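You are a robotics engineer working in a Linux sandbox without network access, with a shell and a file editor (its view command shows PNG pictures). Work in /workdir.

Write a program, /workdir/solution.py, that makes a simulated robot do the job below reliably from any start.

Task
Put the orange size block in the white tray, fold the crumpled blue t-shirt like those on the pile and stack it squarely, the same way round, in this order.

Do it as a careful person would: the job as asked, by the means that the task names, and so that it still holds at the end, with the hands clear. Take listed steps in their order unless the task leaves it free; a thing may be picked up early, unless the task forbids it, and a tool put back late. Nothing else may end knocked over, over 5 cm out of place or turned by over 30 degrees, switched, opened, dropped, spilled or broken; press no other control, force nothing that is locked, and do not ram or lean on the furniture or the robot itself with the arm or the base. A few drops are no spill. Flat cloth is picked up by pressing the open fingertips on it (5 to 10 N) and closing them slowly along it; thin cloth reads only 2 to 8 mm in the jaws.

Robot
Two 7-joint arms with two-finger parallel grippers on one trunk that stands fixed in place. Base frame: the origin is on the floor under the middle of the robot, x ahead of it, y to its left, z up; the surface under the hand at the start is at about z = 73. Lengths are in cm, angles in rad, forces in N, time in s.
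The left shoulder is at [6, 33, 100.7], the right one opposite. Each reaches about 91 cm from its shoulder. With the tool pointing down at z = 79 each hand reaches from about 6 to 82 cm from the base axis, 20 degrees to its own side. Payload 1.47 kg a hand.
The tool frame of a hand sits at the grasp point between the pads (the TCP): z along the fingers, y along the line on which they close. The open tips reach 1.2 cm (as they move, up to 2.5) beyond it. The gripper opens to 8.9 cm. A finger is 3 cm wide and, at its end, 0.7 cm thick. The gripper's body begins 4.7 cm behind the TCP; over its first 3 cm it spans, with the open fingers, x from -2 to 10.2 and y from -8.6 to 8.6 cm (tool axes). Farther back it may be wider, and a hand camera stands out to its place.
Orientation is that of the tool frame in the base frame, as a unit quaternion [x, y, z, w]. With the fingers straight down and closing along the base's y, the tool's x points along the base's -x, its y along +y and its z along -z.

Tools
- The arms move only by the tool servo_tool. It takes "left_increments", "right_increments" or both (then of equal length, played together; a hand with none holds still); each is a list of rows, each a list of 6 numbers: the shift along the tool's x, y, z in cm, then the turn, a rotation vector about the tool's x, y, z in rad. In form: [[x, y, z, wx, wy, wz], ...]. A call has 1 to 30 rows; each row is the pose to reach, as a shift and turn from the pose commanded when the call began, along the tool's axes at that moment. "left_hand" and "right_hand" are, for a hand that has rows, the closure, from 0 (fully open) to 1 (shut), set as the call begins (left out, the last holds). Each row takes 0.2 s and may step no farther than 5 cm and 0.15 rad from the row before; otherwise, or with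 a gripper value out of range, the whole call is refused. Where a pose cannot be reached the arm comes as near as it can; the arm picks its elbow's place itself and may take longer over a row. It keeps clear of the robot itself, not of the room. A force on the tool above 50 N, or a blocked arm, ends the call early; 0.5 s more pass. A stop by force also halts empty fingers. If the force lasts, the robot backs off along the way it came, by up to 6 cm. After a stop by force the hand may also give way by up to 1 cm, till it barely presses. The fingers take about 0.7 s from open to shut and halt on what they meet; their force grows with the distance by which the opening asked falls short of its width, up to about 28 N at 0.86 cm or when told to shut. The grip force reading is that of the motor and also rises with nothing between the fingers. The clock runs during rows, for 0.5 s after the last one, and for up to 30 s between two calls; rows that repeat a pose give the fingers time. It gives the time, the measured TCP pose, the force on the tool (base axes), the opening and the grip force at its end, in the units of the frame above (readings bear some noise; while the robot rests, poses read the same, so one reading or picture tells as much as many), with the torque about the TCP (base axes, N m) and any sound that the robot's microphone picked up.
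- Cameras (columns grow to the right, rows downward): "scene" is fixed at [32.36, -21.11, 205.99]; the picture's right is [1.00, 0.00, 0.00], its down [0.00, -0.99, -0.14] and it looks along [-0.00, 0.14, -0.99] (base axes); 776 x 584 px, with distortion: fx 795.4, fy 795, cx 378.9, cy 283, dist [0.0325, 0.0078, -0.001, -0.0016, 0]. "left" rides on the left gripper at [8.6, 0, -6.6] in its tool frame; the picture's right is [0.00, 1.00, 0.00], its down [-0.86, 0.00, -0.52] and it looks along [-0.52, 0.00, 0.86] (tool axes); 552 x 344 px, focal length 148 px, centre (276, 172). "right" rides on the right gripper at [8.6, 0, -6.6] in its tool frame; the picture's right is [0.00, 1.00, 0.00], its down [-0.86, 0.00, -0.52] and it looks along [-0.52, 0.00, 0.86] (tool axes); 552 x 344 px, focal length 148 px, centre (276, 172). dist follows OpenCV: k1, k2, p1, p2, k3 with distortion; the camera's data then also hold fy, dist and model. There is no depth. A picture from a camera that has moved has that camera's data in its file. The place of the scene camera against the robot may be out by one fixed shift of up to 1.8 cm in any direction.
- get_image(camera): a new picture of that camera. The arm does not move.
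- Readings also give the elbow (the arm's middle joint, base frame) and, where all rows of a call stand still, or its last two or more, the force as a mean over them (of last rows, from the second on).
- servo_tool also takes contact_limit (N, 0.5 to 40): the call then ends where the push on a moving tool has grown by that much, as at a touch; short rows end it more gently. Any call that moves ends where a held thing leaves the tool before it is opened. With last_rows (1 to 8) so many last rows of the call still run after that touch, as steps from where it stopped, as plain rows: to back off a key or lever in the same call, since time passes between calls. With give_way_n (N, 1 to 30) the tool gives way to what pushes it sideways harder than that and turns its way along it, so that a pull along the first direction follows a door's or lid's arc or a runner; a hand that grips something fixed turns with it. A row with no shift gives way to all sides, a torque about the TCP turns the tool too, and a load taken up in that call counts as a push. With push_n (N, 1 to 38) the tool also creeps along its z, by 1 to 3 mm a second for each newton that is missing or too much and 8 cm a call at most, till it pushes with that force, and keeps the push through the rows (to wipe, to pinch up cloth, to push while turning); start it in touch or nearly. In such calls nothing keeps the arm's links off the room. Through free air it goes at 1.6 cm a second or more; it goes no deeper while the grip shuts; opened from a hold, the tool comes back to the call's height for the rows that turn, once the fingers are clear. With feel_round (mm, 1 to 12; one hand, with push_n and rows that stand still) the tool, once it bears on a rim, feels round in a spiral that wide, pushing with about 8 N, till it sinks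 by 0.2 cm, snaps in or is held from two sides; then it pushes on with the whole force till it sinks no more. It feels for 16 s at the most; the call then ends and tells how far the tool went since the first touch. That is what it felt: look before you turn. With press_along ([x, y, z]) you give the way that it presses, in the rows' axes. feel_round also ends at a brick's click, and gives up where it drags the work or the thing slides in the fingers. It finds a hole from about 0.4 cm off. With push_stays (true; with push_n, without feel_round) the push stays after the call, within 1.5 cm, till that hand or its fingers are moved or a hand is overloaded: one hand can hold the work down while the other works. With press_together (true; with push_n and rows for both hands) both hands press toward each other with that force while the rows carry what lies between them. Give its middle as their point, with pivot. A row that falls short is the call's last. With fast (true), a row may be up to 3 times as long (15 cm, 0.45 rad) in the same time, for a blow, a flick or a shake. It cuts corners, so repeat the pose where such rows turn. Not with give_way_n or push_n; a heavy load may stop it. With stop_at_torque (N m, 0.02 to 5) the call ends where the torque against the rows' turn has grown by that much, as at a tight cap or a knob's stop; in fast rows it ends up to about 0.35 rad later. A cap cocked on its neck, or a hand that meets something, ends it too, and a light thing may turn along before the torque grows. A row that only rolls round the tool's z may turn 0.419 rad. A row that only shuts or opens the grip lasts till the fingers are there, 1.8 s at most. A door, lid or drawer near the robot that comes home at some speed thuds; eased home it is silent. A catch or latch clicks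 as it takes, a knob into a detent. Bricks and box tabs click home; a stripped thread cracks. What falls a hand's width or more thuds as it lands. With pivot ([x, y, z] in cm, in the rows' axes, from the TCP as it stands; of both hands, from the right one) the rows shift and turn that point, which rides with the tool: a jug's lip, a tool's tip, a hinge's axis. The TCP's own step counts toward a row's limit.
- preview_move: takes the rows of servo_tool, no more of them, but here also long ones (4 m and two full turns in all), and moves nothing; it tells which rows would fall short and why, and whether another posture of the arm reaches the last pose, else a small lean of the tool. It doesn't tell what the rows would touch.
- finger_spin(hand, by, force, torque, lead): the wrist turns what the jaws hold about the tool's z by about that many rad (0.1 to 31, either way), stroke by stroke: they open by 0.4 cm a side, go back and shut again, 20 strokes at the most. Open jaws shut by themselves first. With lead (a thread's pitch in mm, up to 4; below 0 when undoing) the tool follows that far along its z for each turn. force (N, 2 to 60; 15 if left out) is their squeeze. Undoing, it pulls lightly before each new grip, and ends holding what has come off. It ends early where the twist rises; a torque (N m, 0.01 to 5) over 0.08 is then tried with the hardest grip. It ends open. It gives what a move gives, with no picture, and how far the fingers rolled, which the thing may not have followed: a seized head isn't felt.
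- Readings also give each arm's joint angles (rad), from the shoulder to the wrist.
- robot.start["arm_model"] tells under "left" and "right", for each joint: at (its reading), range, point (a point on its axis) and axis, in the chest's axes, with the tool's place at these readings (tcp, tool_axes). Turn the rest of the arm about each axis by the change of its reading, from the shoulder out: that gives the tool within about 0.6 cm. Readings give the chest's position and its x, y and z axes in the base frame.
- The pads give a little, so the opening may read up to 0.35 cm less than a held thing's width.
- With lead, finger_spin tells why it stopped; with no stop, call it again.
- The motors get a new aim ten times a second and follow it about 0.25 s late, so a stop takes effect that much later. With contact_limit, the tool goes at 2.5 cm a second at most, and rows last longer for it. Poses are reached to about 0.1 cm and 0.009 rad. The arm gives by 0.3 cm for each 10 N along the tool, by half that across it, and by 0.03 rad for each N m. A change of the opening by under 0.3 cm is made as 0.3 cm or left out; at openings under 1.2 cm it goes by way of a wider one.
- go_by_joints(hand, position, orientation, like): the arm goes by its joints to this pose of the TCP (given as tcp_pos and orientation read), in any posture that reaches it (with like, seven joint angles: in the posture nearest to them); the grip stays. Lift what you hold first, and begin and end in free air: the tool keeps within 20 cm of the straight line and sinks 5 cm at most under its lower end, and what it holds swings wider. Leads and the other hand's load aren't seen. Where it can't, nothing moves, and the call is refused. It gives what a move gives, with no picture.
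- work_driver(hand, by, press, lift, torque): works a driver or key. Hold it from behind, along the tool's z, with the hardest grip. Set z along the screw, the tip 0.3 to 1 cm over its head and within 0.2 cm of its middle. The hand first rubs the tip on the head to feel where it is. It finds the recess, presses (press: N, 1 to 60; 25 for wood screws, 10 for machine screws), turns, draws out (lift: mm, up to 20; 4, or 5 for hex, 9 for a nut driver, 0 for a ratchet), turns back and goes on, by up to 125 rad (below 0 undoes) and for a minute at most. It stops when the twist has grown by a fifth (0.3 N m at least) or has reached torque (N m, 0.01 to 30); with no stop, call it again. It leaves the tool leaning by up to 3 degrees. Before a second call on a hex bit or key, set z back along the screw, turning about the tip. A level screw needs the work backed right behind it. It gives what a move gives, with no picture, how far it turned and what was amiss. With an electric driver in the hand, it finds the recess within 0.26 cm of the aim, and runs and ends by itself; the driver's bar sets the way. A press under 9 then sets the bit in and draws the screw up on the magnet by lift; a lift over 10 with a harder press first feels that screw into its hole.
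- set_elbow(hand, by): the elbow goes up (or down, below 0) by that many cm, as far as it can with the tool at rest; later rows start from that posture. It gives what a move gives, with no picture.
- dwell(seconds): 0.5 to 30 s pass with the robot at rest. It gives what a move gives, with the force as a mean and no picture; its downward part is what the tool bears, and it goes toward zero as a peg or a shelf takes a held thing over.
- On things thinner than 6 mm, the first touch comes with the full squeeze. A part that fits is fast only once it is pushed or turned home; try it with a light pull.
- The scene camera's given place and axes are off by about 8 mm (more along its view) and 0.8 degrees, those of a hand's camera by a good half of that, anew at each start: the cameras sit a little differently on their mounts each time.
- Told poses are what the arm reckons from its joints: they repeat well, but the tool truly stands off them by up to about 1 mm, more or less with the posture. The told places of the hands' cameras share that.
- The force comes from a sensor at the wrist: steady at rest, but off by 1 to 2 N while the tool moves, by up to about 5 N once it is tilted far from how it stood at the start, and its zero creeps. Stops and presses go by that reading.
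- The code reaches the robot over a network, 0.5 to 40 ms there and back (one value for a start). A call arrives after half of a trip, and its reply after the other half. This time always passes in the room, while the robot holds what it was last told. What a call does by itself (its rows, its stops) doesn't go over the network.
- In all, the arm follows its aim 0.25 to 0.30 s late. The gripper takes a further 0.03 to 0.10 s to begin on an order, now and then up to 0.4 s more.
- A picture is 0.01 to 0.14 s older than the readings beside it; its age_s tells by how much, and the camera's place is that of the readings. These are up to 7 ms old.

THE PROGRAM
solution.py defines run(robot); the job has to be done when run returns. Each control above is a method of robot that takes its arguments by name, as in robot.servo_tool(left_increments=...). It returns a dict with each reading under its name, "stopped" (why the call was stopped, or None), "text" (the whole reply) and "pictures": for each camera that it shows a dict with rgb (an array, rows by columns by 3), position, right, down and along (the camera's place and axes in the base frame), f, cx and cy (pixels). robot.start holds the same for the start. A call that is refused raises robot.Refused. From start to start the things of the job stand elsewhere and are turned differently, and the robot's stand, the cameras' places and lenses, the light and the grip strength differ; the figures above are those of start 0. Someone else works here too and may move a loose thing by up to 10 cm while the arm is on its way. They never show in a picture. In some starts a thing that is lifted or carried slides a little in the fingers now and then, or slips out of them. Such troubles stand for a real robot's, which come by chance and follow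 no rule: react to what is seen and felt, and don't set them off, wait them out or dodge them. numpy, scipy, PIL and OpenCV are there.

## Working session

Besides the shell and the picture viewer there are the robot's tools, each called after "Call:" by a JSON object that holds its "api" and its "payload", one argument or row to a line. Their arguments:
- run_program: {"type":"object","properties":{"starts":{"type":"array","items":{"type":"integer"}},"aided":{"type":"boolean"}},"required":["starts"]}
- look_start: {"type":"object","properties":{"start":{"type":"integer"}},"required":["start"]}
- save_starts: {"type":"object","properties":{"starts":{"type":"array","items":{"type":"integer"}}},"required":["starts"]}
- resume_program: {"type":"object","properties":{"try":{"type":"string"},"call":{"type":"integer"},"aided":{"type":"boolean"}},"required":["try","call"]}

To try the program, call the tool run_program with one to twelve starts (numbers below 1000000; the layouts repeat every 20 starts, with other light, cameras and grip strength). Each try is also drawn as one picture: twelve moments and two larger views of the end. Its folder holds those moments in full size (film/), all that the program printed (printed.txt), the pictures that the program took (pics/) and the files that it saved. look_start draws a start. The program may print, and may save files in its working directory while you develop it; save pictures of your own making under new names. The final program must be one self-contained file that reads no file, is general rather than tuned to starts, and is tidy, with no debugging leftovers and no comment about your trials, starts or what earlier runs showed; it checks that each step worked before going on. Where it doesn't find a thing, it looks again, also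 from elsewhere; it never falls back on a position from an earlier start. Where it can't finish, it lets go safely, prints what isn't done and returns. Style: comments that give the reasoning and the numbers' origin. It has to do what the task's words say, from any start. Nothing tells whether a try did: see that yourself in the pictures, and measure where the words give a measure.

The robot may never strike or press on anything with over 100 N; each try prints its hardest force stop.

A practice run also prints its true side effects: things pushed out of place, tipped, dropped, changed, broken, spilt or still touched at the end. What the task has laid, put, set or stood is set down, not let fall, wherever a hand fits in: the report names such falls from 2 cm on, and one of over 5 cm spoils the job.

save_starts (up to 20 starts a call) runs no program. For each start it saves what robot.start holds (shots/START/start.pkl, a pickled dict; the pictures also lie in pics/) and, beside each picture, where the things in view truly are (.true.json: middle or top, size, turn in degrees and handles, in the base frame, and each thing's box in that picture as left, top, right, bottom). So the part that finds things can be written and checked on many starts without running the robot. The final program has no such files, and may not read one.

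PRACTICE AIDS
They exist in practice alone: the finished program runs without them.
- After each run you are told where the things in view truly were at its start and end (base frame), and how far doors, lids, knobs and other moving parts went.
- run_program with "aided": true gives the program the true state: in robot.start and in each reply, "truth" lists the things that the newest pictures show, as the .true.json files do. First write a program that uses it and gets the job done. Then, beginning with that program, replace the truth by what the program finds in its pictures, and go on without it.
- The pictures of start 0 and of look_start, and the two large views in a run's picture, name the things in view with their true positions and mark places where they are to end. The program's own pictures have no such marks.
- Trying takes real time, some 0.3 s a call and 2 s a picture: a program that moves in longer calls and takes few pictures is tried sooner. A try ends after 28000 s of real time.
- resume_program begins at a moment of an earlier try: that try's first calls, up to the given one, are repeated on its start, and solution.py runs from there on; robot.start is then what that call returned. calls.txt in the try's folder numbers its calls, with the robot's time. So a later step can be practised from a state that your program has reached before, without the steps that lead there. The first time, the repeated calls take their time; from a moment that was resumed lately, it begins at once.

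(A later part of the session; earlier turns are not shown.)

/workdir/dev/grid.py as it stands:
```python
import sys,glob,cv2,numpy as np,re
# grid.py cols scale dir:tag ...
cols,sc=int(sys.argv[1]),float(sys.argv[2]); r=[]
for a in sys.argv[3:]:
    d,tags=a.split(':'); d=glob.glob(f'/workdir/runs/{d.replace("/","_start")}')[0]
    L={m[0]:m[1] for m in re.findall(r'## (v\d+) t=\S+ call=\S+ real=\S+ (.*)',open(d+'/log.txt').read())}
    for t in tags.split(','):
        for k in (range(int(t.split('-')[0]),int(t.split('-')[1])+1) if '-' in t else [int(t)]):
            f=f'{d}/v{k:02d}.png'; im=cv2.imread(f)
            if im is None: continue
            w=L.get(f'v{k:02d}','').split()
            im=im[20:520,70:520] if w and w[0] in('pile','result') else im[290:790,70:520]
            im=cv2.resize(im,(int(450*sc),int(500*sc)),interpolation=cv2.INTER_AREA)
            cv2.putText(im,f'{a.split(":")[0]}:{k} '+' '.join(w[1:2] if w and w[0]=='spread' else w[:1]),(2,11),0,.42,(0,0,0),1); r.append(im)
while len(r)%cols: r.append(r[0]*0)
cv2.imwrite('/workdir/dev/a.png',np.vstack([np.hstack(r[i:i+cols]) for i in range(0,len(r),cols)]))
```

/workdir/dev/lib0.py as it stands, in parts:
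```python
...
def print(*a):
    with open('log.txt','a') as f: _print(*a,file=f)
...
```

Call:
{"api": "run_program", "payload": {
  "starts": [0,1,2,3,4,5,6,7,8,10,13,14],
  "aided": true
}}

```text
start 0: the program ran to its end; ended at 226 s after 90 calls; force stops 0; side effects: none; picture: runs/033_start0/film.png
truly, at the start (base frame, cm): orange size block middle [35.3, 10.0, 78.6], turned -87.0 degrees; team tee tray top [60.3, 10.2, 73.4], turned -90.0 degrees; blue t-shirt middle [48.0, -34.2, 76.2], its own corners (two of the hem, then the upper outer ends) [[47.1, -38.5, 73.1], [45.2, -33.6, 73.2], [46.8, -22.9, 73.1], [53.5, -38.0, 73.1]], the middle of its top edge [48.3, -30.7, 77.3], 20% lying open; folded blue t-shirt middle [39.9, 10.4, 76.1], turned -90.0 degrees; folded blue t-shirt middle [39.8, 9.5, 74.0], turned -93.0 degrees; white tray middle [60.3, 10.2, 74.1], turned -90.0 degrees
truly, at the end (base frame, cm): orange size block middle [60.0, 10.5, 74.8], turned -88.0 degrees; team tee tray top [60.3, 10.2, 73.4], turned -90.0 degrees; blue t-shirt middle [37.5, 10.3, 78.9], its own corners (two of the hem, then the upper outer ends) [[43.5, 16.0, 78.7], [42.3, 4.0, 77.9], [42.4, 8.4, 78.0], [41.7, 10.5, 78.1]], the middle of its top edge [49.6, 10.4, 77.3], 31% lying open; folded blue t-shirt middle [39.9, 10.4, 76.1], turned -90.0 degrees; folded blue t-shirt middle [39.8, 9.5, 74.0], turned -93.0 degrees; white tray middle [60.3, 10.2, 74.1], turned -90.0 degrees

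start 1: the program ran to its end; ended at 242 s after 100 calls; force stops 0; side effects: none; picture: runs/033_start1/film.png
truly, at the start (base frame, cm): orange size block middle [34.5, 7.4, 78.6], turned -88.0 degrees; team tee tray top [60.3, 10.2, 73.4], turned -90.0 degrees; blue t-shirt middle [47.5, -31.4, 76.2], its own corners (two of the hem, then the upper outer ends) [[48.5, -27.1, 73.1], [50.4, -32.0, 73.2], [48.7, -42.7, 73.1], [42.1, -27.6, 73.1]], the middle of its top edge [47.3, -34.9, 77.3], 19% lying open; folded blue t-shirt middle [39.1, 7.7, 76.1], turned -91.0 degrees; folded blue t-shirt middle [39.0, 6.7, 74.0], turned -94.0 degrees; white tray middle [60.3, 10.2, 74.1], turned -90.0 degrees
truly, at the end (base frame, cm): orange size block middle [60.5, 10.0, 74.8], turned -88.0 degrees; team tee tray top [60.3, 10.2, 73.4], turned -90.0 degrees; blue t-shirt middle [37.4, 7.5, 78.6], its own corners (two of the hem, then the upper outer ends) [[42.3, 13.9, 77.5], [44.7, 0.9, 77.6], [44.9, 5.4, 77.8], [44.2, 9.2, 77.5]], the middle of its top edge [49.7, 7.0, 77.3], 29% lying open; folded blue t-shirt middle [39.1, 7.7, 76.1], turned -91.0 degrees; folded blue t-shirt middle [39.0, 6.7, 74.0], turned -94.0 degrees; white tray middle [60.3, 10.2, 74.1], turned -90.0 degrees

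start 2: the program ran to its end; ended at 582 s after 233 calls; force stops 0; side effects: none; picture: runs/033_start2/film.png
truly, at the start (base frame, cm): orange size block middle [35.0, 6.7, 78.6], turned -81.0 degrees; team tee tray top [60.3, 10.2, 73.4], turned -90.0 degrees; blue t-shirt middle [48.1, -34.2, 76.2], its own corners (two of the hem, then the upper outer ends) [[47.1, -38.5, 73.1], [45.2, -33.6, 73.2], [46.9, -22.9, 73.1], [53.5, -38.0, 73.1]], the middle of its top edge [48.3, -30.7, 77.3], 20% lying open; folded blue t-shirt middle [39.5, 7.6, 76.1], turned -83.0 degrees; folded blue t-shirt middle [39.7, 7.2, 74.0], turned -86.0 degrees; white tray middle [60.3, 10.2, 74.1], turned -90.0 degrees; green shorts middle [81.9, -21.3, 76.5], its own corners (two of the hem, then the upper outer ends) [[77.1, -20.0, 73.1], [77.7, -31.8, 73.1], [88.7, -32.9, 73.5], [90.9, -18.1, 73.2]], the middle of its top edge [84.1, -28.7, 73.1], 17% lying open; notepad middle [42.3, -72.8, 77.1], turned -95.0 degrees
truly, at the end (base frame, cm): orange size block middle [60.5, 9.5, 74.8], turned -88.0 degrees; team tee tray top [60.3, 10.2, 73.4], turned -90.0 degrees; blue t-shirt middle [39.7, -37.8, 74.6], its own corners (two of the hem, then the upper outer ends) [[44.8, -15.4, 75.4], [49.5, -28.9, 73.3], [35.2, -37.6, 75.6], [42.3, -41.2, 73.3]], the middle of its top edge [36.1, -56.3, 76.3], 36% lying open; folded blue t-shirt middle [39.5, 7.6, 76.1], turned -83.0 degrees; folded blue t-shirt middle [39.7, 7.2, 74.0], turned -86.0 degrees; white tray middle [60.3, 10.2, 74.1], turned -90.0 degrees
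Not done: the shirt is not neatly stacked: the shirt would not lie flat

start 3: the program ran to its end; ended at 590 s after 227 calls; force stops 1, the hardest at 50 N; side effects: none; picture: runs/033_start3/film.png
truly, at the start (base frame, cm): orange size block middle [34.9, 8.4, 78.6], turned -90.0 degrees; team tee tray top [60.3, 10.2, 73.4], turned -90.0 degrees; blue t-shirt middle [47.7, -33.7, 76.2], its own corners (two of the hem, then the upper outer ends) [[56.2, -32.3, 73.2], [48.5, -34.2, 73.1], [42.9, -23.9, 73.1], [53.4, -41.1, 73.1]], the middle of its top edge [38.7, -31.0, 73.2], 20% lying open; folded blue t-shirt middle [39.5, 8.6, 76.1], turned -93.0 degrees; folded blue t-shirt middle [39.3, 7.5, 74.0], turned -95.0 degrees; white tray middle [60.3, 10.2, 74.1], turned -90.0 degrees
truly, at the end (base frame, cm): orange size block middle [60.7, 9.6, 74.8], turned -88.0 degrees; team tee tray top [60.3, 10.2, 73.4], turned -90.0 degrees; blue t-shirt middle [60.0, -26.8, 74.7], its own corners (two of the hem, then the upper outer ends) [[52.8, -45.1, 73.2], [53.5, -44.4, 73.2], [54.1, -22.2, 74.1], [69.0, -28.9, 73.8]], the middle of its top edge [66.9, -9.3, 74.4], 39% lying open; folded blue t-shirt middle [39.5, 8.6, 76.1], turned -93.0 degrees; folded blue t-shirt middle [39.3, 7.5, 74.0], turned -95.0 degrees; white tray middle [60.3, 10.2, 74.1], turned -90.0 degrees
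Not done: the shirt is not neatly stacked: the shirt would not lie flat

start 4: the program ran to its end; ended at 583 s after 248 calls; force stops 0; side effects: none; picture: runs/033_start4/film.png
truly, at the start (base frame, cm): orange size block middle [35.4, 9.0, 78.6], turned -88.0 degrees; team tee tray top [60.3, 10.2, 73.4], turned -90.0 degrees; blue t-shirt middle [47.5, -31.4, 76.2], its own corners (two of the hem, then the upper outer ends) [[48.5, -27.1, 73.1], [50.4, -32.0, 73.2], [48.7, -42.7, 73.1], [42.1, -27.6, 73.1]], the middle of its top edge [47.3, -34.9, 77.3], 19% lying open; folded blue t-shirt middle [40.0, 9.3, 76.1], turned -91.0 degrees; folded blue t-shirt middle [39.9, 8.4, 74.0], turned -93.0 degrees; white tray middle [60.3, 10.2, 74.1], turned -90.0 degrees
truly, at the end (base frame, cm): orange size block middle [60.7, 10.9, 74.8], turned -88.0 degrees; team tee tray top [60.3, 10.2, 73.4], turned -90.0 degrees; blue t-shirt middle [38.2, 8.9, 78.5], its own corners (two of the hem, then the upper outer ends) [[45.3, 15.8, 77.9], [48.1, 2.9, 78.1], [44.2, 3.4, 78.3], [44.8, 10.1, 77.8]], the middle of its top edge [49.4, 8.5, 77.3], 31% lying open; folded blue t-shirt middle [40.0, 9.3, 76.1], turned -90.0 degrees; folded blue t-shirt middle [39.9, 8.4, 74.0], turned -93.0 degrees; white tray middle [60.3, 10.2, 74.1], turned -90.0 degrees
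Not done: the shirt is not neatly stacked: the shirt does not lie squarely on the pile

start 5: the program ran to its end; ended at 586 s after 241 calls; force stops 0; side effects: orange size block was let fall 4 cm into its place; picture: runs/033_start5/film.png
truly, at the start (base frame, cm): orange size block middle [35.5, 7.0, 78.6], turned -90.0 degrees; team tee tray top [60.3, 10.2, 73.4], turned -90.0 degrees; blue t-shirt middle [48.0, -34.2, 76.2], its own corners (two of the hem, then the upper outer ends) [[47.1, -38.5, 73.1], [45.2, -33.6, 73.2], [46.8, -22.9, 73.1], [53.5, -38.0, 73.1]], the middle of its top edge [48.3, -30.7, 77.3], 20% lying open; folded blue t-shirt middle [40.1, 7.1, 76.1], turned -93.0 degrees; folded blue t-shirt middle [39.9, 6.0, 74.0], turned -96.0 degrees; white tray middle [60.3, 10.2, 74.1], turned -90.0 degrees; notepad middle [42.3, -72.8, 77.1], turned -95.0 degrees; folded green shorts middle [42.5, -77.4, 75.4], turned -89.0 degrees; folded green shorts middle [40.7, -78.9, 73.8], turned -91.0 degrees
truly, at the end (base frame, cm): orange size block middle [62.6, 10.5, 74.8], turned -79.0 degrees; team tee tray top [60.3, 10.2, 73.4], turned -90.0 degrees; blue t-shirt middle [59.5, -31.9, 74.2], its own corners (two of the hem, then the upper outer ends) [[51.0, -11.2, 73.3], [68.3, -11.6, 75.0], [52.7, -40.9, 74.0], [45.9, -43.5, 75.6]], the middle of its top edge [66.9, -45.9, 73.2], 48% lying open; folded blue t-shirt middle [40.1, 7.1, 76.1], turned -93.0 degrees; folded blue t-shirt middle [39.9, 6.0, 74.0], turned -96.0 degrees; white tray middle [60.3, 10.2, 74.1], turned -90.0 degrees
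Not done: the shirt is not neatly stacked: the shirt would not lie flat

start 6: the program ran to its end; ended at 265 s after 107 calls; force stops 0; side effects: none; picture: runs/033_start6/film.png
truly, at the start (base frame, cm): orange size block middle [34.6, 7.4, 78.6], turned -85.0 degrees; team tee tray top [60.3, 10.2, 73.4], turned -90.0 degrees; blue t-shirt middle [47.7, -33.7, 76.2], its own corners (two of the hem, then the upper outer ends) [[56.2, -32.3, 73.2], [48.5, -34.2, 73.1], [42.9, -23.9, 73.1], [53.4, -41.1, 73.1]], the middle of its top edge [38.7, -31.0, 73.2], 20% lying open; folded blue t-shirt middle [39.2, 8.0, 76.1], turned -88.0 degrees; folded blue t-shirt middle [39.2, 7.2, 74.0], turned -91.0 degrees; white tray middle [60.3, 10.2, 74.1], turned -90.0 degrees
truly, at the end (base frame, cm): orange size block middle [60.4, 10.7, 74.8], turned -88.0 degrees; team tee tray top [60.3, 10.2, 73.4], turned -90.0 degrees; blue t-shirt middle [37.4, 7.7, 78.5], its own corners (two of the hem, then the upper outer ends) [[42.5, 18.1, 77.4], [43.5, 2.2, 77.8], [44.3, 7.3, 77.2], [44.5, 10.8, 77.3]], the middle of its top edge [49.9, 7.1, 77.3], 33% lying open; folded blue t-shirt middle [39.2, 8.0, 76.1], turned -88.0 degrees; folded blue t-shirt middle [39.2, 7.2, 74.0], turned -91.0 degrees; white tray middle [60.3, 10.2, 74.1], turned -90.0 degrees

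start 7: the program ran to its end; ended at 238 s after 100 calls; force stops 0; side effects: none; picture: runs/033_start7/film.png
truly, at the start (base frame, cm): orange size block middle [35.6, 9.5, 78.6], turned -90.0 degrees; team tee tray top [60.3, 10.2, 73.4], turned -90.0 degrees; blue t-shirt middle [47.5, -31.4, 76.2], its own corners (two of the hem, then the upper outer ends) [[48.5, -27.1, 73.1], [50.4, -32.0, 73.2], [48.7, -42.7, 73.1], [42.1, -27.6, 73.1]], the middle of its top edge [47.3, -34.9, 77.3], 19% lying open; folded blue t-shirt middle [40.2, 9.7, 76.1], turned -92.0 degrees; folded blue t-shirt middle [40.1, 8.6, 74.0], turned -95.0 degrees; white tray middle [60.3, 10.2, 74.1], turned -90.0 degrees
truly, at the end (base frame, cm): orange size block middle [60.5, 9.5, 74.8], turned -88.0 degrees; team tee tray top [60.3, 10.2, 73.4], turned -90.0 degrees; blue t-shirt middle [38.2, 8.7, 78.6], its own corners (two of the hem, then the upper outer ends) [[44.3, 13.3, 77.8], [43.9, 2.9, 78.0], [44.8, 6.3, 77.3], [45.8, 12.0, 77.4]], the middle of its top edge [50.6, 7.4, 77.3], 32% lying open; folded blue t-shirt middle [40.2, 9.7, 76.1], turned -92.0 degrees; folded blue t-shirt middle [40.1, 8.6, 74.0], turned -95.0 degrees; white tray middle [60.3, 10.2, 74.1], turned -90.0 degrees

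start 8: the program ran to its end; ended at 278 s after 115 calls; force stops 0; side effects: none; picture: runs/033_start8/film.png
truly, at the start (base frame, cm): orange size block middle [35.9, 5.5, 78.6], turned -83.0 degrees; team tee tray top [60.3, 10.2, 73.4], turned -90.0 degrees; blue t-shirt middle [48.1, -34.2, 76.2], its own corners (two of the hem, then the upper outer ends) [[47.1, -38.5, 73.1], [45.2, -33.6, 73.2], [46.9, -22.9, 73.1], [53.5, -38.0, 73.1]], the middle of its top edge [48.3, -30.7, 77.3], 20% lying open; folded blue t-shirt middle [40.5, 6.3, 76.1], turned -85.0 degrees; folded blue t-shirt middle [40.7, 5.7, 74.0], turned -88.0 degrees; white tray middle [60.3, 10.2, 74.1], turned -90.0 degrees
truly, at the end (base frame, cm): orange size block middle [61.5, 9.1, 74.8], turned -88.0 degrees; team tee tray top [60.5, 10.2, 73.4], turned -90.0 degrees; blue t-shirt middle [38.8, 5.2, 79.0], its own corners (two of the hem, then the upper outer ends) [[42.8, 8.7, 78.5], [44.1, -2.0, 78.7], [45.1, 4.4, 77.3], [44.1, 5.5, 77.9]], the middle of its top edge [52.3, 6.6, 77.3], 29% lying open; folded blue t-shirt middle [40.5, 6.3, 76.1], turned -85.0 degrees; folded blue t-shirt middle [40.7, 5.7, 74.0], turned -88.0 degrees; white tray middle [60.5, 10.2, 74.1], turned -90.0 degrees

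start 10: the program ran to its end; ended at 591 s after 235 calls; force stops 0; side effects: none; picture: runs/033_start10/film.png
truly, at the start (base frame, cm): orange size block middle [35.1, 8.7, 78.6], turned -84.0 degrees; team tee tray top [60.3, 10.2, 73.4], turned -90.0 degrees; blue t-shirt middle [47.5, -31.4, 76.2], its own corners (two of the hem, then the upper outer ends) [[48.5, -27.1, 73.1], [50.4, -32.0, 73.2], [48.7, -42.7, 73.1], [42.1, -27.6, 73.1]], the middle of its top edge [47.3, -34.9, 77.3], 19% lying open; folded blue t-shirt middle [39.7, 9.3, 76.1], turned -87.0 degrees; folded blue t-shirt middle [39.8, 8.6, 74.0], turned -90.0 degrees; white tray middle [60.3, 10.2, 74.1], turned -90.0 degrees
truly, at the end (base frame, cm): orange size block middle [60.5, 9.4, 74.8], turned -92.0 degrees; team tee tray top [60.3, 10.2, 73.4], turned -90.0 degrees; blue t-shirt middle [54.5, -28.3, 73.8], its own corners (two of the hem, then the upper outer ends) [[66.2, -7.3, 74.2], [47.1, -22.4, 74.7], [65.4, -53.4, 74.9], [35.6, -17.5, 73.3]], the middle of its top edge [44.5, -41.5, 73.3], 62% lying open; folded blue t-shirt middle [39.7, 9.3, 76.1], turned -87.0 degrees; folded blue t-shirt middle [39.8, 8.6, 74.0], turned -90.0 degrees; white tray middle [60.3, 10.2, 74.1], turned -90.0 degrees
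Not done: the shirt is not neatly stacked: the shirt would not lie flat

start 13: the program ran to its end; ended at 217 s after 92 calls; force stops 0; side effects: none; picture: runs/033_start13/film.png
truly, at the start (base frame, cm): orange size block middle [35.3, 3.2, 78.6], turned -84.0 degrees; team tee tray top [60.3, 10.2, 73.4], turned -90.0 degrees; blue t-shirt middle [47.9, -31.9, 76.2], its own corners (two of the hem, then the upper outer ends) [[39.4, -33.4, 73.2], [47.1, -31.5, 73.1], [52.7, -41.7, 73.1], [42.2, -24.5, 73.1]], the middle of its top edge [56.9, -34.7, 73.2], 21% lying open; folded blue t-shirt middle [39.9, 3.9, 76.1], turned -86.0 degrees; folded blue t-shirt middle [40.1, 3.2, 74.0], turned -89.0 degrees; white tray middle [60.3, 10.2, 74.1], turned -90.0 degrees
truly, at the end (base frame, cm): orange size block middle [60.3, 9.8, 74.8], turned -88.0 degrees; team tee tray top [60.3, 10.2, 73.4], turned -90.0 degrees; blue t-shirt middle [37.8, 3.4, 78.6], its own corners (two of the hem, then the upper outer ends) [[46.0, 9.4, 77.8], [43.2, -3.1, 78.3], [44.7, 0.0, 77.8], [44.3, 3.7, 78.4]], the middle of its top edge [49.9, 4.6, 77.3], 32% lying open; folded blue t-shirt middle [39.9, 3.9, 76.1], turned -86.0 degrees; folded blue t-shirt middle [40.1, 3.2, 74.0], turned -89.0 degrees; white tray middle [60.3, 10.2, 74.1], turned -90.0 degrees

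start 14: the program ran to its end; ended at 586 s after 232 calls; force stops 0; side effects: none; picture: runs/033_start14/film.png
truly, at the start (base frame, cm): orange size block middle [34.9, 6.1, 78.6], turned -86.0 degrees; team tee tray top [60.3, 10.2, 73.4], turned -90.0 degrees; blue t-shirt middle [48.0, -34.2, 76.2], its own corners (two of the hem, then the upper outer ends) [[47.1, -38.5, 73.1], [45.2, -33.6, 73.2], [46.8, -22.9, 73.1], [53.5, -38.0, 73.1]], the middle of its top edge [48.3, -30.7, 77.3], 20% lying open; folded blue t-shirt middle [39.5, 6.6, 76.1], turned -88.0 degrees; folded blue t-shirt middle [39.4, 5.8, 74.0], turned -91.0 degrees; white tray middle [60.3, 10.2, 74.1], turned -90.0 degrees
truly, at the end (base frame, cm): orange size block middle [60.2, 9.5, 74.8], turned -88.0 degrees; team tee tray top [60.3, 10.2, 73.4], turned -90.0 degrees; blue t-shirt middle [37.4, 6.6, 78.2], its own corners (two of the hem, then the upper outer ends) [[43.1, 17.1, 74.0], [42.1, -3.6, 74.3], [43.7, 4.1, 77.3], [44.1, 12.6, 77.3]], the middle of its top edge [50.1, 5.8, 77.3], 36% lying open; folded blue t-shirt middle [39.5, 6.6, 76.1], turned -88.0 degrees; folded blue t-shirt middle [39.4, 5.8, 74.0], turned -91.0 degrees; white tray middle [60.3, 10.2, 74.1], turned -90.0 degrees
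Not done: the shirt is not neatly stacked: the shirt does not lie squarely on the pile
```

```bash
cd /workdir; cat > dev/seq.py <<'E'
import sys,glob,re
for d in sorted(glob.glob(f'/workdir/runs/{sys.argv[1]}_start*'),key=lambda d:int(d.split('start')[1])):
    o=[]
    for l in open(d+'/log.txt'):
        m=re.match(r'## (v\d+)? t=(\S+) call=\S+ real=\S+ (.*)',l)
        if m:
            w=m[3].split(); k=(m[1] or 'v')[1:]
            if w[0]=='spread': o.append(f"{k}:{dict(streak='k',stretch='S',lay_from_hem='L',quarter_turn='Q',flat='FLAT').get(w[1],w[1])}")
            elif w[0]=='SETBACK': o.append('['+' '.join(w[1:])[:42]+']')
            elif w[0] in('track','result'): o.append(f'{k}:{w[0]}')
        elif l.startswith('END'): o.append(l.strip())
        elif 'Error' in l: o.append(l.strip())
    print(d.split('start')[1],' '.join(o))
E
python3 dev/seq.py 033; grep -h "result" runs/033_start*/log.txt
```

```text
0 01:k 02:k 03:S 04:L 05:FLAT 06:track 07:track 09:track 10:result END t=226 real=2078
1 01:k 02:k 03:S 04:S 05:L 06:FLAT 07:track 08:track 10:track 11:result END t=242 real=2100
2 01:k 02:k 03:S 04:S 05:L 06:S 07:Q 08:k 09:k 10:S 11:S 12:S 13:k 14:S 15:S 16:L 17:S 18:L 19:k 20:S 21:S 22:S 23:k 24:S [the shirt would not lie flat] END t=582 real=4780
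3 01:k 02:S 03:S 04:L 05:S 06:Q 07:k 08:S [the right hand holds no cloth] 09:k 10:S 11:L 12:S 13:Q 14:k 15:k 16:S 17:S 18:L 19:FLAT 20:track 21:track [a side is not folded under] 22:k 23:S 24:S 25:S 26:k [the shirt would not lie flat] END t=590 real=4994
4 01:k 02:k 03:S 04:L 05:S 06:S 07:S 08:L 09:FLAT 10:track 11:track 13:track 14:result [the shirt does not lie squarely on the pil] 15:k 16:k 17:S 18:S 19:L 20:S 21:L 22:FLAT 23:track 24:track 26:track 27:result [the shirt does not lie squarely on the pil] END t=583 real=4698
5 [stopped in row 8 (left hand): the held thi] 01:k 02:k 03:S 04:S 05:S 06:k 07:S 08:S 09:k 10:S 11:S 12:S 13:k 14:k 15:S 16:S 17:L 18:FLAT 19:track [the collar is out of place] 20:k 21:S 22:S 23:S 24:k 25:S 26:S 27:S [the shirt would not lie flat] END t=586 real=5333
6 01:k 02:k 03:S 04:S 05:S 06:L 07:FLAT 08:track 09:track 11:track 12:result END t=265 real=2374
7 01:k 02:k 03:S 04:S 05:L 06:FLAT 07:track 08:track 10:track 11:result END t=238 real=2363
8 01:k 02:k 03:S 04:S 05:L 06:S 07:L 08:FLAT 09:track 10:track 12:track 13:result END t=278 real=2398
10 01:k 02:k 03:S 04:S 05:S 06:L 07:FLAT 08:track [the collar is out of place] 09:k 10:S 11:S 12:S 13:k 14:S 15:S 16:S 17:k 18:k 19:S 20:S 21:S 22:k 23:S 24:S 25:S 26:k [the shirt would not lie flat] END t=591 real=5350
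13 01:k 02:S 03:S 04:L 05:FLAT 06:track 07:track 09:track 10:result END t=218 real=1858
14 01:k 02:k 03:S 04:S 05:L 06:S 07:Q 08:k 09:k 10:S 11:S 12:L 13:FLAT 14:track [the collar is out of place] 15:k 16:S 17:S 18:L 19:FLAT 20:track [the collar is out of place] 21:L 22:S 23:L 24:FLAT 25:track 26:track 28:track 29:result [the shirt does not lie squarely on the pil] END t=586 real=5174
## v10 t=222 call=89 real=2075 result 0.93 24.39 -11.06 11.17 [12.3, -0.1]
## v11 t=238 call=99 real=2097 result 0.49 23.72 -10.11 11.62 [11.7, 0.0]
## v10 t=215 call=91 real=1855 result 0.56 24.38 -10.74 11.01 [11.7, 0.1]
## v29 t=580 call=228 real=5167 result 0.53 23.77 -12.47 11.94 [11.5, 0.4]
## v14 t=300 call=128 real=2721 result 0.81 24.00 -10.78 12.13 [11.6, 0.4]
## v27 t=576 call=244 real=4688 result 1.02 23.73 -11.60 12.38 [12.0, -0.1]
## v12 t=262 call=106 real=2370 result 0.00 23.97 -11.00 11.26 [11.0, 0.2]
## v11 t=234 call=99 real=2359 result 0.28 24.34 -9.32 11.53 [11.5, -0.0]
## v13 t=275 call=114 real=2395 result 0.25 24.00 -9.75 11.22 [12.1, 0.3]
```

```bash
cd /workdir; python3 dev/zoom.py 5 0.95 033/0:10 033/1:11 033/4:14,27 033/6:12 033/7:11 033/8:13 033/13:10 033/14:29; grep -A1 -B0 -h "edge\|top_z': 8" runs/033_start{0,1,4,6,7,8,13,14}/log.txt | grep "edge\|top_z': 8" | cut -c1-200
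```

```text
    truth {'own_corners': [[47.1, -38.5, 73.1], [45.2, -33.6, 73.2], [46.8, -22.9, 73.1], [53.5, -38.0, 73.1]], 'neck': [48.3, -30.7, 77.3], 'lies_open': 0.2, 'top_z': 83.9}
    truth {'own_corners': [[47.1, -38.5, 73.1], [45.2, -33.6, 73.2], [46.8, -22.9, 73.1], [53.5, -38.0, 73.1]], 'neck': [48.3, -30.7, 77.3], 'lies_open': 0.2, 'top_z': 83.9}
##  t=162 call=65 real=1504 edge -1 [9.5, 9.7, 9.7, 9.6, 9.3, 9.1, 9.0, 8.9, 8.6, 8.1, 7.8, 7.5]
##  t=192 call=76 real=1702 edge -1 [10.2, 10.6, 10.6, 10.5, 10.5, 10.2, 10.1, 10.1, 9.8, 9.7, 9.4, 9.1]
##  t=192 call=76 real=1702 edge 1 [9.9, 9.7, 9.7, 9.5, 9.3, 9.3, 9.4, 9.4, 9.5, 9.5, 9.6, 9.9]
    truth {'own_corners': [[43.5, 16.0, 78.7], [42.3, 4.0, 77.9], [42.4, 8.4, 78.0], [41.7, 10.5, 78.1]], 'neck': [49.6, 10.4, 77.3], 'lies_open': 0.31, 'top_z': 81.1}
    truth {'own_corners': [[48.5, -27.1, 73.1], [50.4, -32.0, 73.2], [48.7, -42.7, 73.1], [42.1, -27.6, 73.1]], 'neck': [47.3, -34.9, 77.3], 'lies_open': 0.19, 'top_z': 83.9}
    truth {'own_corners': [[48.5, -27.1, 73.1], [50.4, -32.0, 73.2], [48.7, -42.7, 73.1], [42.1, -27.6, 73.1]], 'neck': [47.3, -34.9, 77.3], 'lies_open': 0.19, 'top_z': 83.9}
##  t=177 call=76 real=1523 edge -1 [8.7, 8.9, 8.6, 8.4, 8.0, 7.7, 7.5, 7.4, 7.3, 7.5, 7.5, 7.5]
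##  t=209 call=87 real=1732 edge -1 [9.7, 10.0, 9.9, 9.6, 8.8, 8.8, 8.5, 8.2, 8.1, 8.3, 8.3, 8.5]
##  t=209 call=87 real=1732 edge 1 [10.7, 10.3, 10.1, 9.6, 9.2, 9.0, 8.8, 8.8, 8.9, 8.7, 9.0, 9.0]
    truth {'own_corners': [[42.3, 13.9, 77.5], [44.7, 0.9, 77.6], [44.9, 5.4, 77.8], [44.2, 9.2, 77.5]], 'neck': [49.7, 7.0, 77.3], 'lies_open': 0.29, 'top_z': 82.2}
    truth {'own_corners': [[48.5, -27.1, 73.1], [50.4, -32.0, 73.2], [48.7, -42.7, 73.1], [42.1, -27.6, 73.1]], 'neck': [47.3, -34.9, 77.3], 'lies_open': 0.19, 'top_z': 83.9}
    truth {'own_corners': [[48.5, -27.1, 73.1], [50.4, -32.0, 73.2], [48.7, -42.7, 73.1], [42.1, -27.6, 73.1]], 'neck': [47.3, -34.9, 77.3], 'lies_open': 0.19, 'top_z': 83.9}
##  t=246 call=103 real=2313 edge -1 [9.8, 9.8, 9.5, 9.2, 9.0, 8.9, 8.6, 8.4, 8.3, 8.5, 8.5, 8.5]
##  t=273 call=115 real=2458 edge -1 [10.3, 10.5, 10.5, 10.2, 10.2, 10.1, 10.1, 10.1, 10.0, 9.8, 9.5, 9.4]
##  t=273 call=115 real=2458 edge 1 [9.7, 9.7, 9.8, 9.6, 9.6, 9.6, 9.4, 9.2, 9.0, 9.0, 8.8, 8.8]
    truth {'own_corners': [[46.3, 16.4, 78.0], [45.9, 0.4, 77.8], [43.4, 8.6, 78.3], [45.1, 11.5, 77.9]], 'neck': [49.7, 8.1, 77.3], 'lies_open': 0.3, 'top_z': 81.2}
##  t=517 call=221 real=4154 edge -1 [10.1, 10.1, 9.8, 9.4, 9.2, 9.2, 8.9, 8.9, 8.7, 8.7, 8.5, 8.7]
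##  t=545 call=232 real=4349 edge -1 [11.6, 11.1, 11.0, 10.7, 10.4, 10.2, 10.0, 10.0, 9.7, 9.7, 9.7, 9.5]
##  t=545 call=232 real=4349 edge 1 [11.6, 11.4, 10.4, 10.1, 9.8, 9.8, 9.8, 9.5, 9.5, 9.5, 9.3, 9.2]
    truth {'own_corners': [[45.3, 15.8, 77.9], [48.1, 2.9, 78.1], [44.2, 3.4, 78.3], [44.8, 10.1, 77.8]], 'neck': [49.4, 8.5, 77.3], 'lies_open': 0.31, 'top_z': 81.5}
    truth {'own_corners': [[56.2, -32.3, 73.2], [48.5, -34.2, 73.1], [42.9, -23.9, 73.1], [53.4, -41.1, 73.1]], 'neck': [38.7, -31.0, 73.2], 'lies_open': 0.2, 'top_z': 83.8}
    truth {'own_corners': [[56.2, -32.3, 73.2], [48.5, -34.2, 73.1], [42.9, -23.9, 73.1], [53.4, -41.1, 73.1]], 'neck': [38.7, -31.0, 73.2], 'lies_open': 0.2, 'top_z': 83.8}
##  t=199 call=83 real=1787 edge -1 [10.3, 10.4, 10.1, 9.8, 9.4, 9.1, 8.8, 8.7, 8.6, 8.5, 8.4, 8.1]
##  t=229 call=94 real=2087 edge -1 [11.1, 11.3, 11.0, 10.9, 10.6, 10.5, 10.4, 10.3, 10.0, 9.9, 9.8, 9.5]
##  t=229 call=94 real=2087 edge 1 [9.4, 9.4, 9.2, 9.1, 8.9, 8.8, 8.6, 8.5, 8.5, 8.4, 9.7, 10.8]
    truth {'own_corners': [[42.5, 18.1, 77.4], [43.5, 2.2, 77.8], [44.3, 7.3, 77.2], [44.5, 10.8, 77.3]], 'neck': [49.9, 7.1, 77.3], 'lies_open': 0.33, 'top_z': 80.6}
    truth {'own_corners': [[48.5, -27.1, 73.1], [50.4, -32.0, 73.2], [48.7, -42.7, 73.1], [42.1, -27.6, 73.1]], 'neck': [47.3, -34.9, 77.3], 'lies_open': 0.19, 'top_z': 83.9}
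    truth {'own_corners': [[48.5, -27.1, 73.1], [50.4, -32.0, 73.2], [48.7, -42.7, 73.1], [42.1, -27.6, 73.1]], 'neck': [47.3, -34.9, 77.3], 'lies_open': 0.19, 'top_z': 83.9}
##  t=177 call=75 real=1618 edge -1 [8.3, 8.6, 8.4, 8.2, 7.9, 7.9, 8.2, 8.0, 8.0, 8.0, 8.0, 8.1]
##  t=202 call=86 real=1780 edge -1 [9.6, 9.8, 9.8, 9.9, 9.9, 9.7, 9.7, 9.5, 9.5, 9.3, 9.0, 8.8]
##  t=202 call=86 real=1780 edge 1 [10.4, 10.4, 10.4, 10.1, 9.9, 9.6, 9.6, 9.5, 9.3, 9.5, 9.5, 9.7]
    truth {'own_corners': [[44.3, 13.3, 77.8], [43.9, 2.9, 78.0], [44.8, 6.3, 77.3], [45.8, 12.0, 77.4]], 'neck': [50.6, 7.4, 77.3], 'lies_open': 0.32, 'top_z': 81.3}
    truth {'own_corners': [[47.1, -38.5, 73.1], [45.2, -33.6, 73.2], [46.9, -22.9, 73.1], [53.5, -38.0, 73.1]], 'neck': [48.3, -30.7, 77.3], 'lies_open': 0.2, 'top_z': 83.9}
    truth {'own_corners': [[47.1, -38.5, 73.1], [45.2, -33.6, 73.2], [46.9, -22.9, 73.1], [53.5, -38.0, 73.1]], 'neck': [48.3, -30.7, 77.3], 'lies_open': 0.2, 'top_z': 83.9}
##  t=219 call=90 real=1981 edge -1 [9.0, 9.3, 9.0, 8.5, 8.2, 8.2, 8.2, 8.2, 8.2, 7.8, 7.7, 7.4]
##  t=243 call=101 real=2094 edge -1 [10.1, 10.6, 10.5, 10.0, 10.0, 10.0, 10.2, 10.1, 10.0, 9.7, 9.4, 8.9]
##  t=243 call=101 real=2094 edge 1 [9.9, 9.4, 9.0, 8.5, 7.5, 7.0, 7.5, 7.8, 8.0, 8.3, 8.3, 8.3]
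    truth {'own_corners': [[42.8, 8.7, 78.5], [44.1, -2.0, 78.7], [45.1, 4.4, 77.3], [44.1, 5.5, 77.9]], 'neck': [52.3, 6.6, 77.3], 'lies_open': 0.29, 'top_z': 82.4}
    truth {'own_corners': [[39.4, -33.4, 73.2], [47.1, -31.5, 73.1], [52.7, -41.7, 73.1], [42.2, -24.5, 73.1]], 'neck': [56.9, -34.7, 73.2], 'lies_open': 0.21, 'top_z': 83.8}
    truth {'own_corners': [[39.4, -33.4, 73.2], [47.1, -31.5, 73.1], [52.7, -41.7, 73.1], [42.2, -24.5, 73.1]], 'neck': [56.9, -34.7, 73.2], 'lies_open': 0.21, 'top_z': 83.8}
##  t=154 call=67 real=1266 edge -1 [9.2, 9.2, 9.4, 9.1, 8.6, 8.5, 8.5, 8.2, 7.9, 7.9, 7.8, 7.8]
##  t=184 call=79 real=1469 edge -1 [10.7, 10.6, 10.6, 10.3, 10.0, 10.0, 9.7, 9.4, 9.3, 9.3, 9.0, 8.7]
##  t=184 call=79 real=1469 edge 1 [10.3, 10.1, 10.1, 9.9, 9.8, 9.8, 9.6, 9.4, 9.4, 9.2, 9.2, 8.8]
    truth {'own_corners': [[46.0, 9.4, 77.8], [43.2, -3.1, 78.3], [44.7, 0.0, 77.8], [44.3, 3.7, 78.4]], 'neck': [49.9, 4.6, 77.3], 'lies_open': 0.32, 'top_z': 80.6}
    truth {'own_corners': [[47.1, -38.5, 73.1], [45.2, -33.6, 73.2], [46.8, -22.9, 73.1], [53.5, -38.0, 73.1]], 'neck': [48.3, -30.7, 77.3], 'lies_open': 0.2, 'top_z': 83.9}
    truth {'own_corners': [[47.1, -38.5, 73.1], [45.2, -33.6, 73.2], [46.8, -22.9, 73.1], [53.5, -38.0, 73.1]], 'neck': [48.3, -30.7, 77.3], 'lies_open': 0.2, 'top_z': 83.9}
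##  t=522 call=205 real=4780 edge -1 [8.7, 8.9, 8.8, 8.5, 8.3, 8.3, 7.9, 7.8, 7.7, 7.6, 7.8, 8.4]
##  t=552 call=216 real=4979 edge -1 [10.1, 10.7, 10.7, 10.6, 10.3, 10.2, 10.1, 9.8, 9.7, 9.8, 10.4, 10.6]
##  t=552 call=216 real=4979 edge 1 [9.6, 9.2, 9.0, 8.6, 8.3, 8.4, 8.4, 8.5, 8.6, 8.5, 8.6, 8.7]
    truth {'own_corners': [[43.1, 17.1, 74.0], [42.1, -3.6, 74.3], [43.7, 4.1, 77.3], [44.1, 12.6, 77.3]], 'neck': [50.1, 5.8, 77.3], 'lies_open': 0.36, 'top_z': 81.8}
```

View /workdir/dev/a.png

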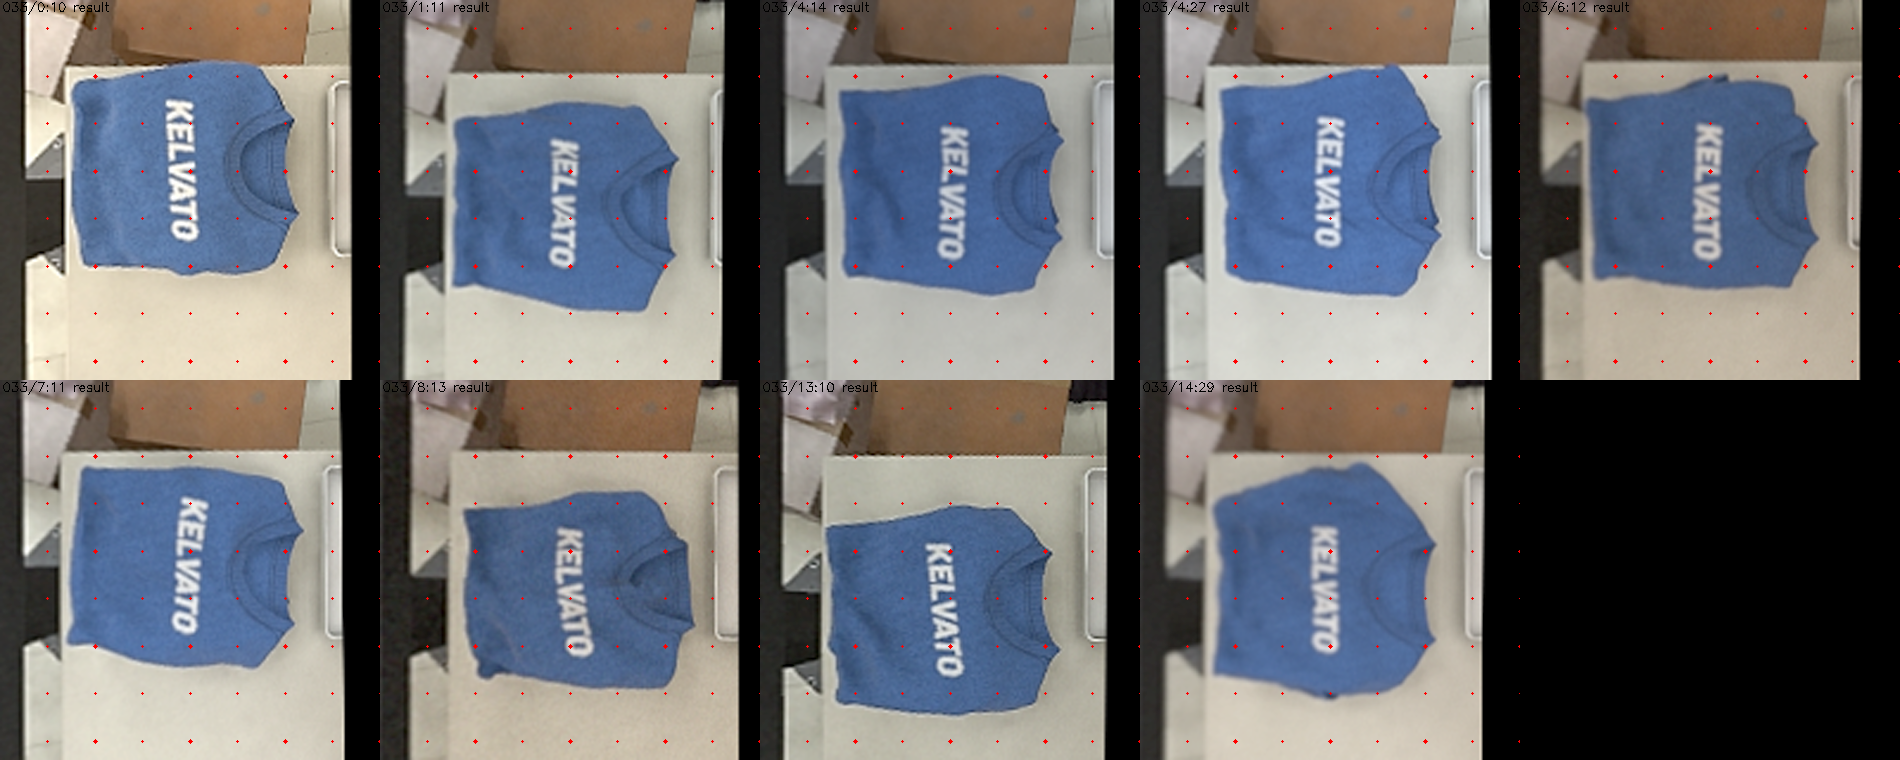

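```bash
cd /workdir; for k in 0 1 3 4 5 6 7 8 10 13 14; do echo "== $k"; grep -h "track\|flat?" runs/033_start$k/log.txt | cut -c1-150 | sed 's/call=[0-9]* real=[0-9]*//'; done; python3 dev/zoom.py 5 0.95 033/5:18,19 033/10:7 033/14:13,19,21,24 033/3:19,21 033/8:8
```

```text
== 0
##  t=137  flat? 0.23 0.55 0.40 -0.32 [68.8, -29.4] -178.03 -179.32 20.10 -19.63
## v06 t=137  track [68.8, -29.4] -178.75 0.36
## v07 t=162  track [70.5, -17.0] 179.05 0.23
## v09 t=192  track [70.4, -18.9] 178.94 0.35
== 1
##  t=153  flat? 0.29 0.43 -0.11 -1.69 [69.2, -29.5] -178.25 178.71 21.03 -21.06
## v07 t=153  track [69.3, -29.7] -178.72 0.37
## v08 t=177  track [70.6, -16.9] 179.13 0.34
## v10 t=209  track [70.2, -18.5] 179.28 0.30
== 3
##  t=455  flat? 0.22 0.41 0.41 0.23 [69.0, -31.2] 179.77 178.95 18.74 -20.42
## v20 t=455  track [69.0, -31.1] 178.90 0.43
## v21 t=479  track [69.8, -17.1] 178.20 0.25
== 4
##  t=217  flat? 0.15 0.27 -1.02 -0.87 [69.9, -30.3] 179.41 178.71 20.03 -22.72
## v10 t=217  track [69.8, -30.3] 179.93 0.19
## v11 t=246  track [70.1, -16.8] 179.33 0.18
## v13 t=273  track [69.7, -18.5] 177.38 0.16
##  t=448  flat? 0.18 0.39 0.82 -4.80 [67.8, -25.5] -172.59 179.44 21.04 -21.52
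##  t=496  flat? 0.18 0.35 -1.04 -0.85 [69.5, -29.1] -179.10 179.92 20.99 -21.07
## v23 t=496  track [69.4, -29.1] -179.10 0.37
## v24 t=517  track [70.0, -16.5] -179.77 0.18
## v26 t=545  track [69.7, -18.2] 179.52 0.08
== 5
##  t=412  flat? 0.21 0.71 1.02 2.19 [67.7, -33.7] 176.88 178.87 18.66 -22.78
## v19 t=412  track [67.8, -33.6] 175.78 0.65
== 6
##  t=174  flat? 0.29 0.43 0.01 -0.40 [68.5, -30.2] -178.48 179.72 20.24 -19.98
## v08 t=174  track [68.7, -30.2] -179.28 0.38
## v09 t=199  track [69.6, -17.3] 178.43 0.21
## v11 t=229  track [69.2, -19.2] 178.24 0.14
== 7
##  t=148  flat? 0.42 0.49 0.11 -0.37 [68.6, -31.2] 179.90 178.42 19.40 -21.66
## v07 t=148  track [68.9, -31.2] 178.84 0.47
## v08 t=177  track [70.1, -16.4] -179.59 0.26
## v10 t=202  track [69.6, -18.4] 178.71 0.23
== 8
##  t=155  flat? 0.33 1.03 1.64 -0.31 [67.8, -29.3] 177.72 -179.01 19.12 -19.98
##  t=198  flat? 0.22 0.52 1.12 -0.41 [68.1, -29.5] 178.18 -179.74 20.08 -20.88
## v09 t=198  track [68.1, -29.8] -179.28 0.56
## v10 t=219  track [70.5, -16.7] 179.75 0.34
## v12 t=243  track [70.4, -18.7] 178.02 0.45
== 10
##  t=168  flat? 0.18 0.76 0.78 -0.30 [68.1, -31.8] 178.24 177.43 19.12 -19.95
## v08 t=168  track [68.1, -31.8] 177.92 0.71
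== 13
##  t=128  flat? 0.21 0.25 -0.05 0.40 [69.5, -31.4] -178.93 179.60 19.63 -20.91
## v06 t=128  track [69.6, -31.2] 179.24 0.27
## v07 t=154  track [70.1, -19.2] 179.19 0.22
## v09 t=184  track [69.7, -21.4] 179.48 0.16
== 14
##  t=316  flat? 0.19 0.62 1.35 -1.01 [68.6, -30.4] -179.66 178.55 18.84 -18.67
## v14 t=316  track [68.6, -30.4] -179.81 0.64
##  t=419  flat? 0.20 0.58 1.83 -1.22 [68.0, -30.0] 179.45 178.21 19.03 -19.97
## v20 t=419  track [68.0, -30.1] -179.96 0.66
##  t=450  flat? 0.21 0.58 2.36 -3.57 [67.1, -28.4] -178.00 176.87 19.10 -18.65
##  t=499  flat? 0.36 0.43 1.86 -0.89 [67.6, -30.0] -179.21 178.63 19.29 -18.71
## v25 t=499  track [67.7, -30.0] -179.69 0.55
## v26 t=522  track [69.8, -17.3] 178.28 0.22
## v28 t=552  track [69.4, -19.7] 177.67 0.22
```

View /workdir/dev/a.png

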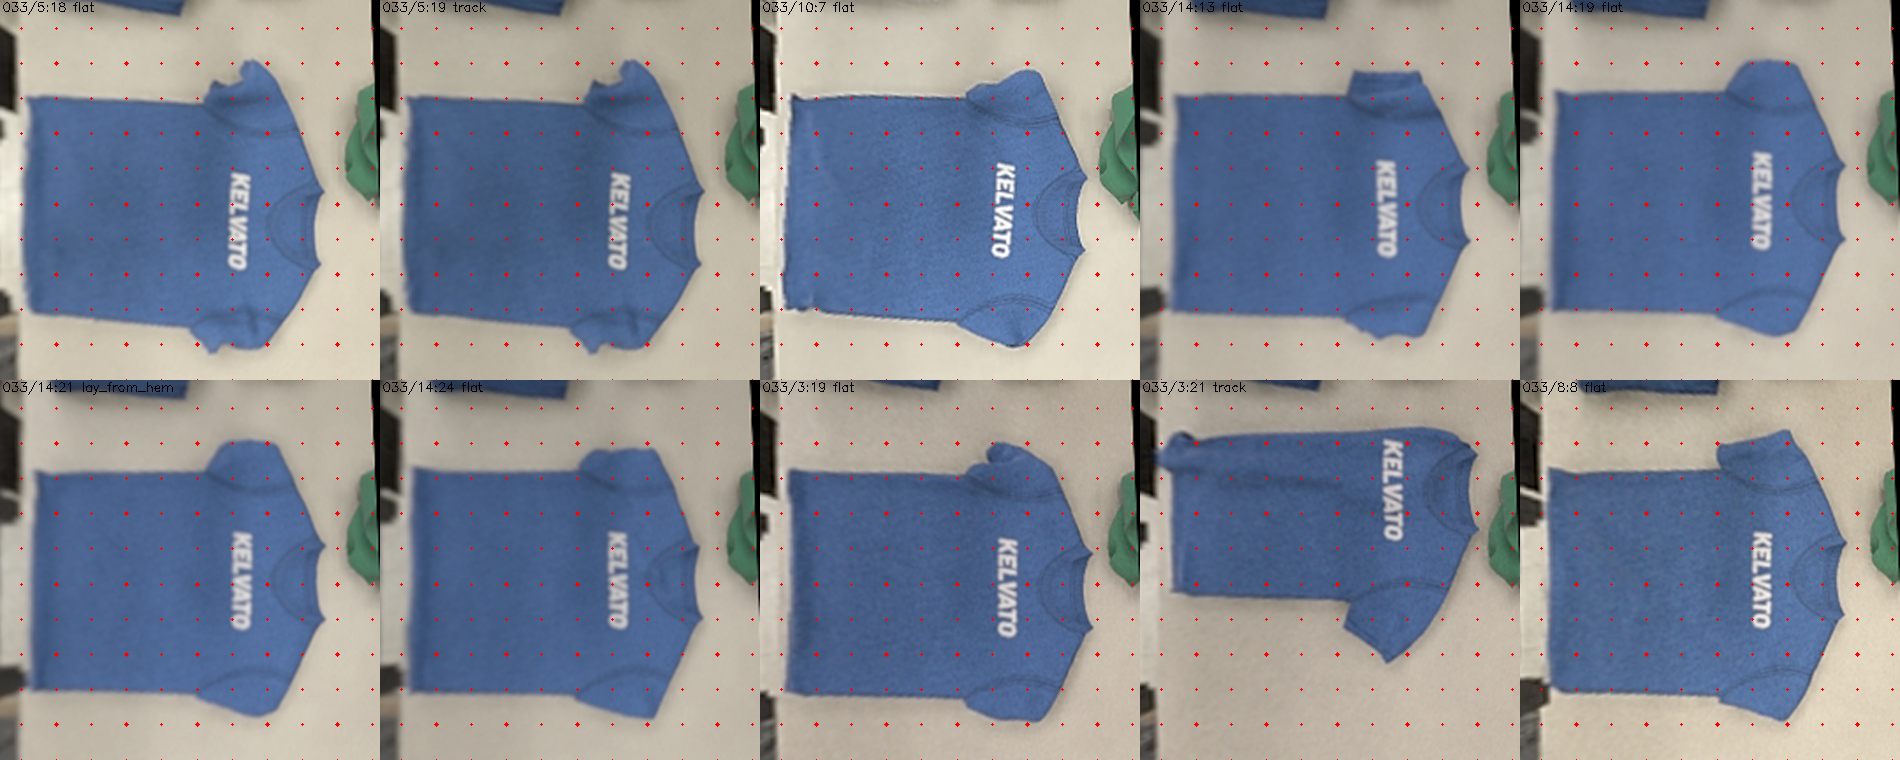

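```bash
cd /workdir; grep -h "edge" runs/033_start3/log.txt; python3 dev/grid.py 8 0.5 033/2:1-24 033/3:1-16
```

```text
##  t=479 call=184 real=3918 edge -1 [8.5, 8.7, 8.4, 8.0, 7.9, 7.5, 7.5, 7.4, 7.3, 7.0, 6.6, 6.3]
```

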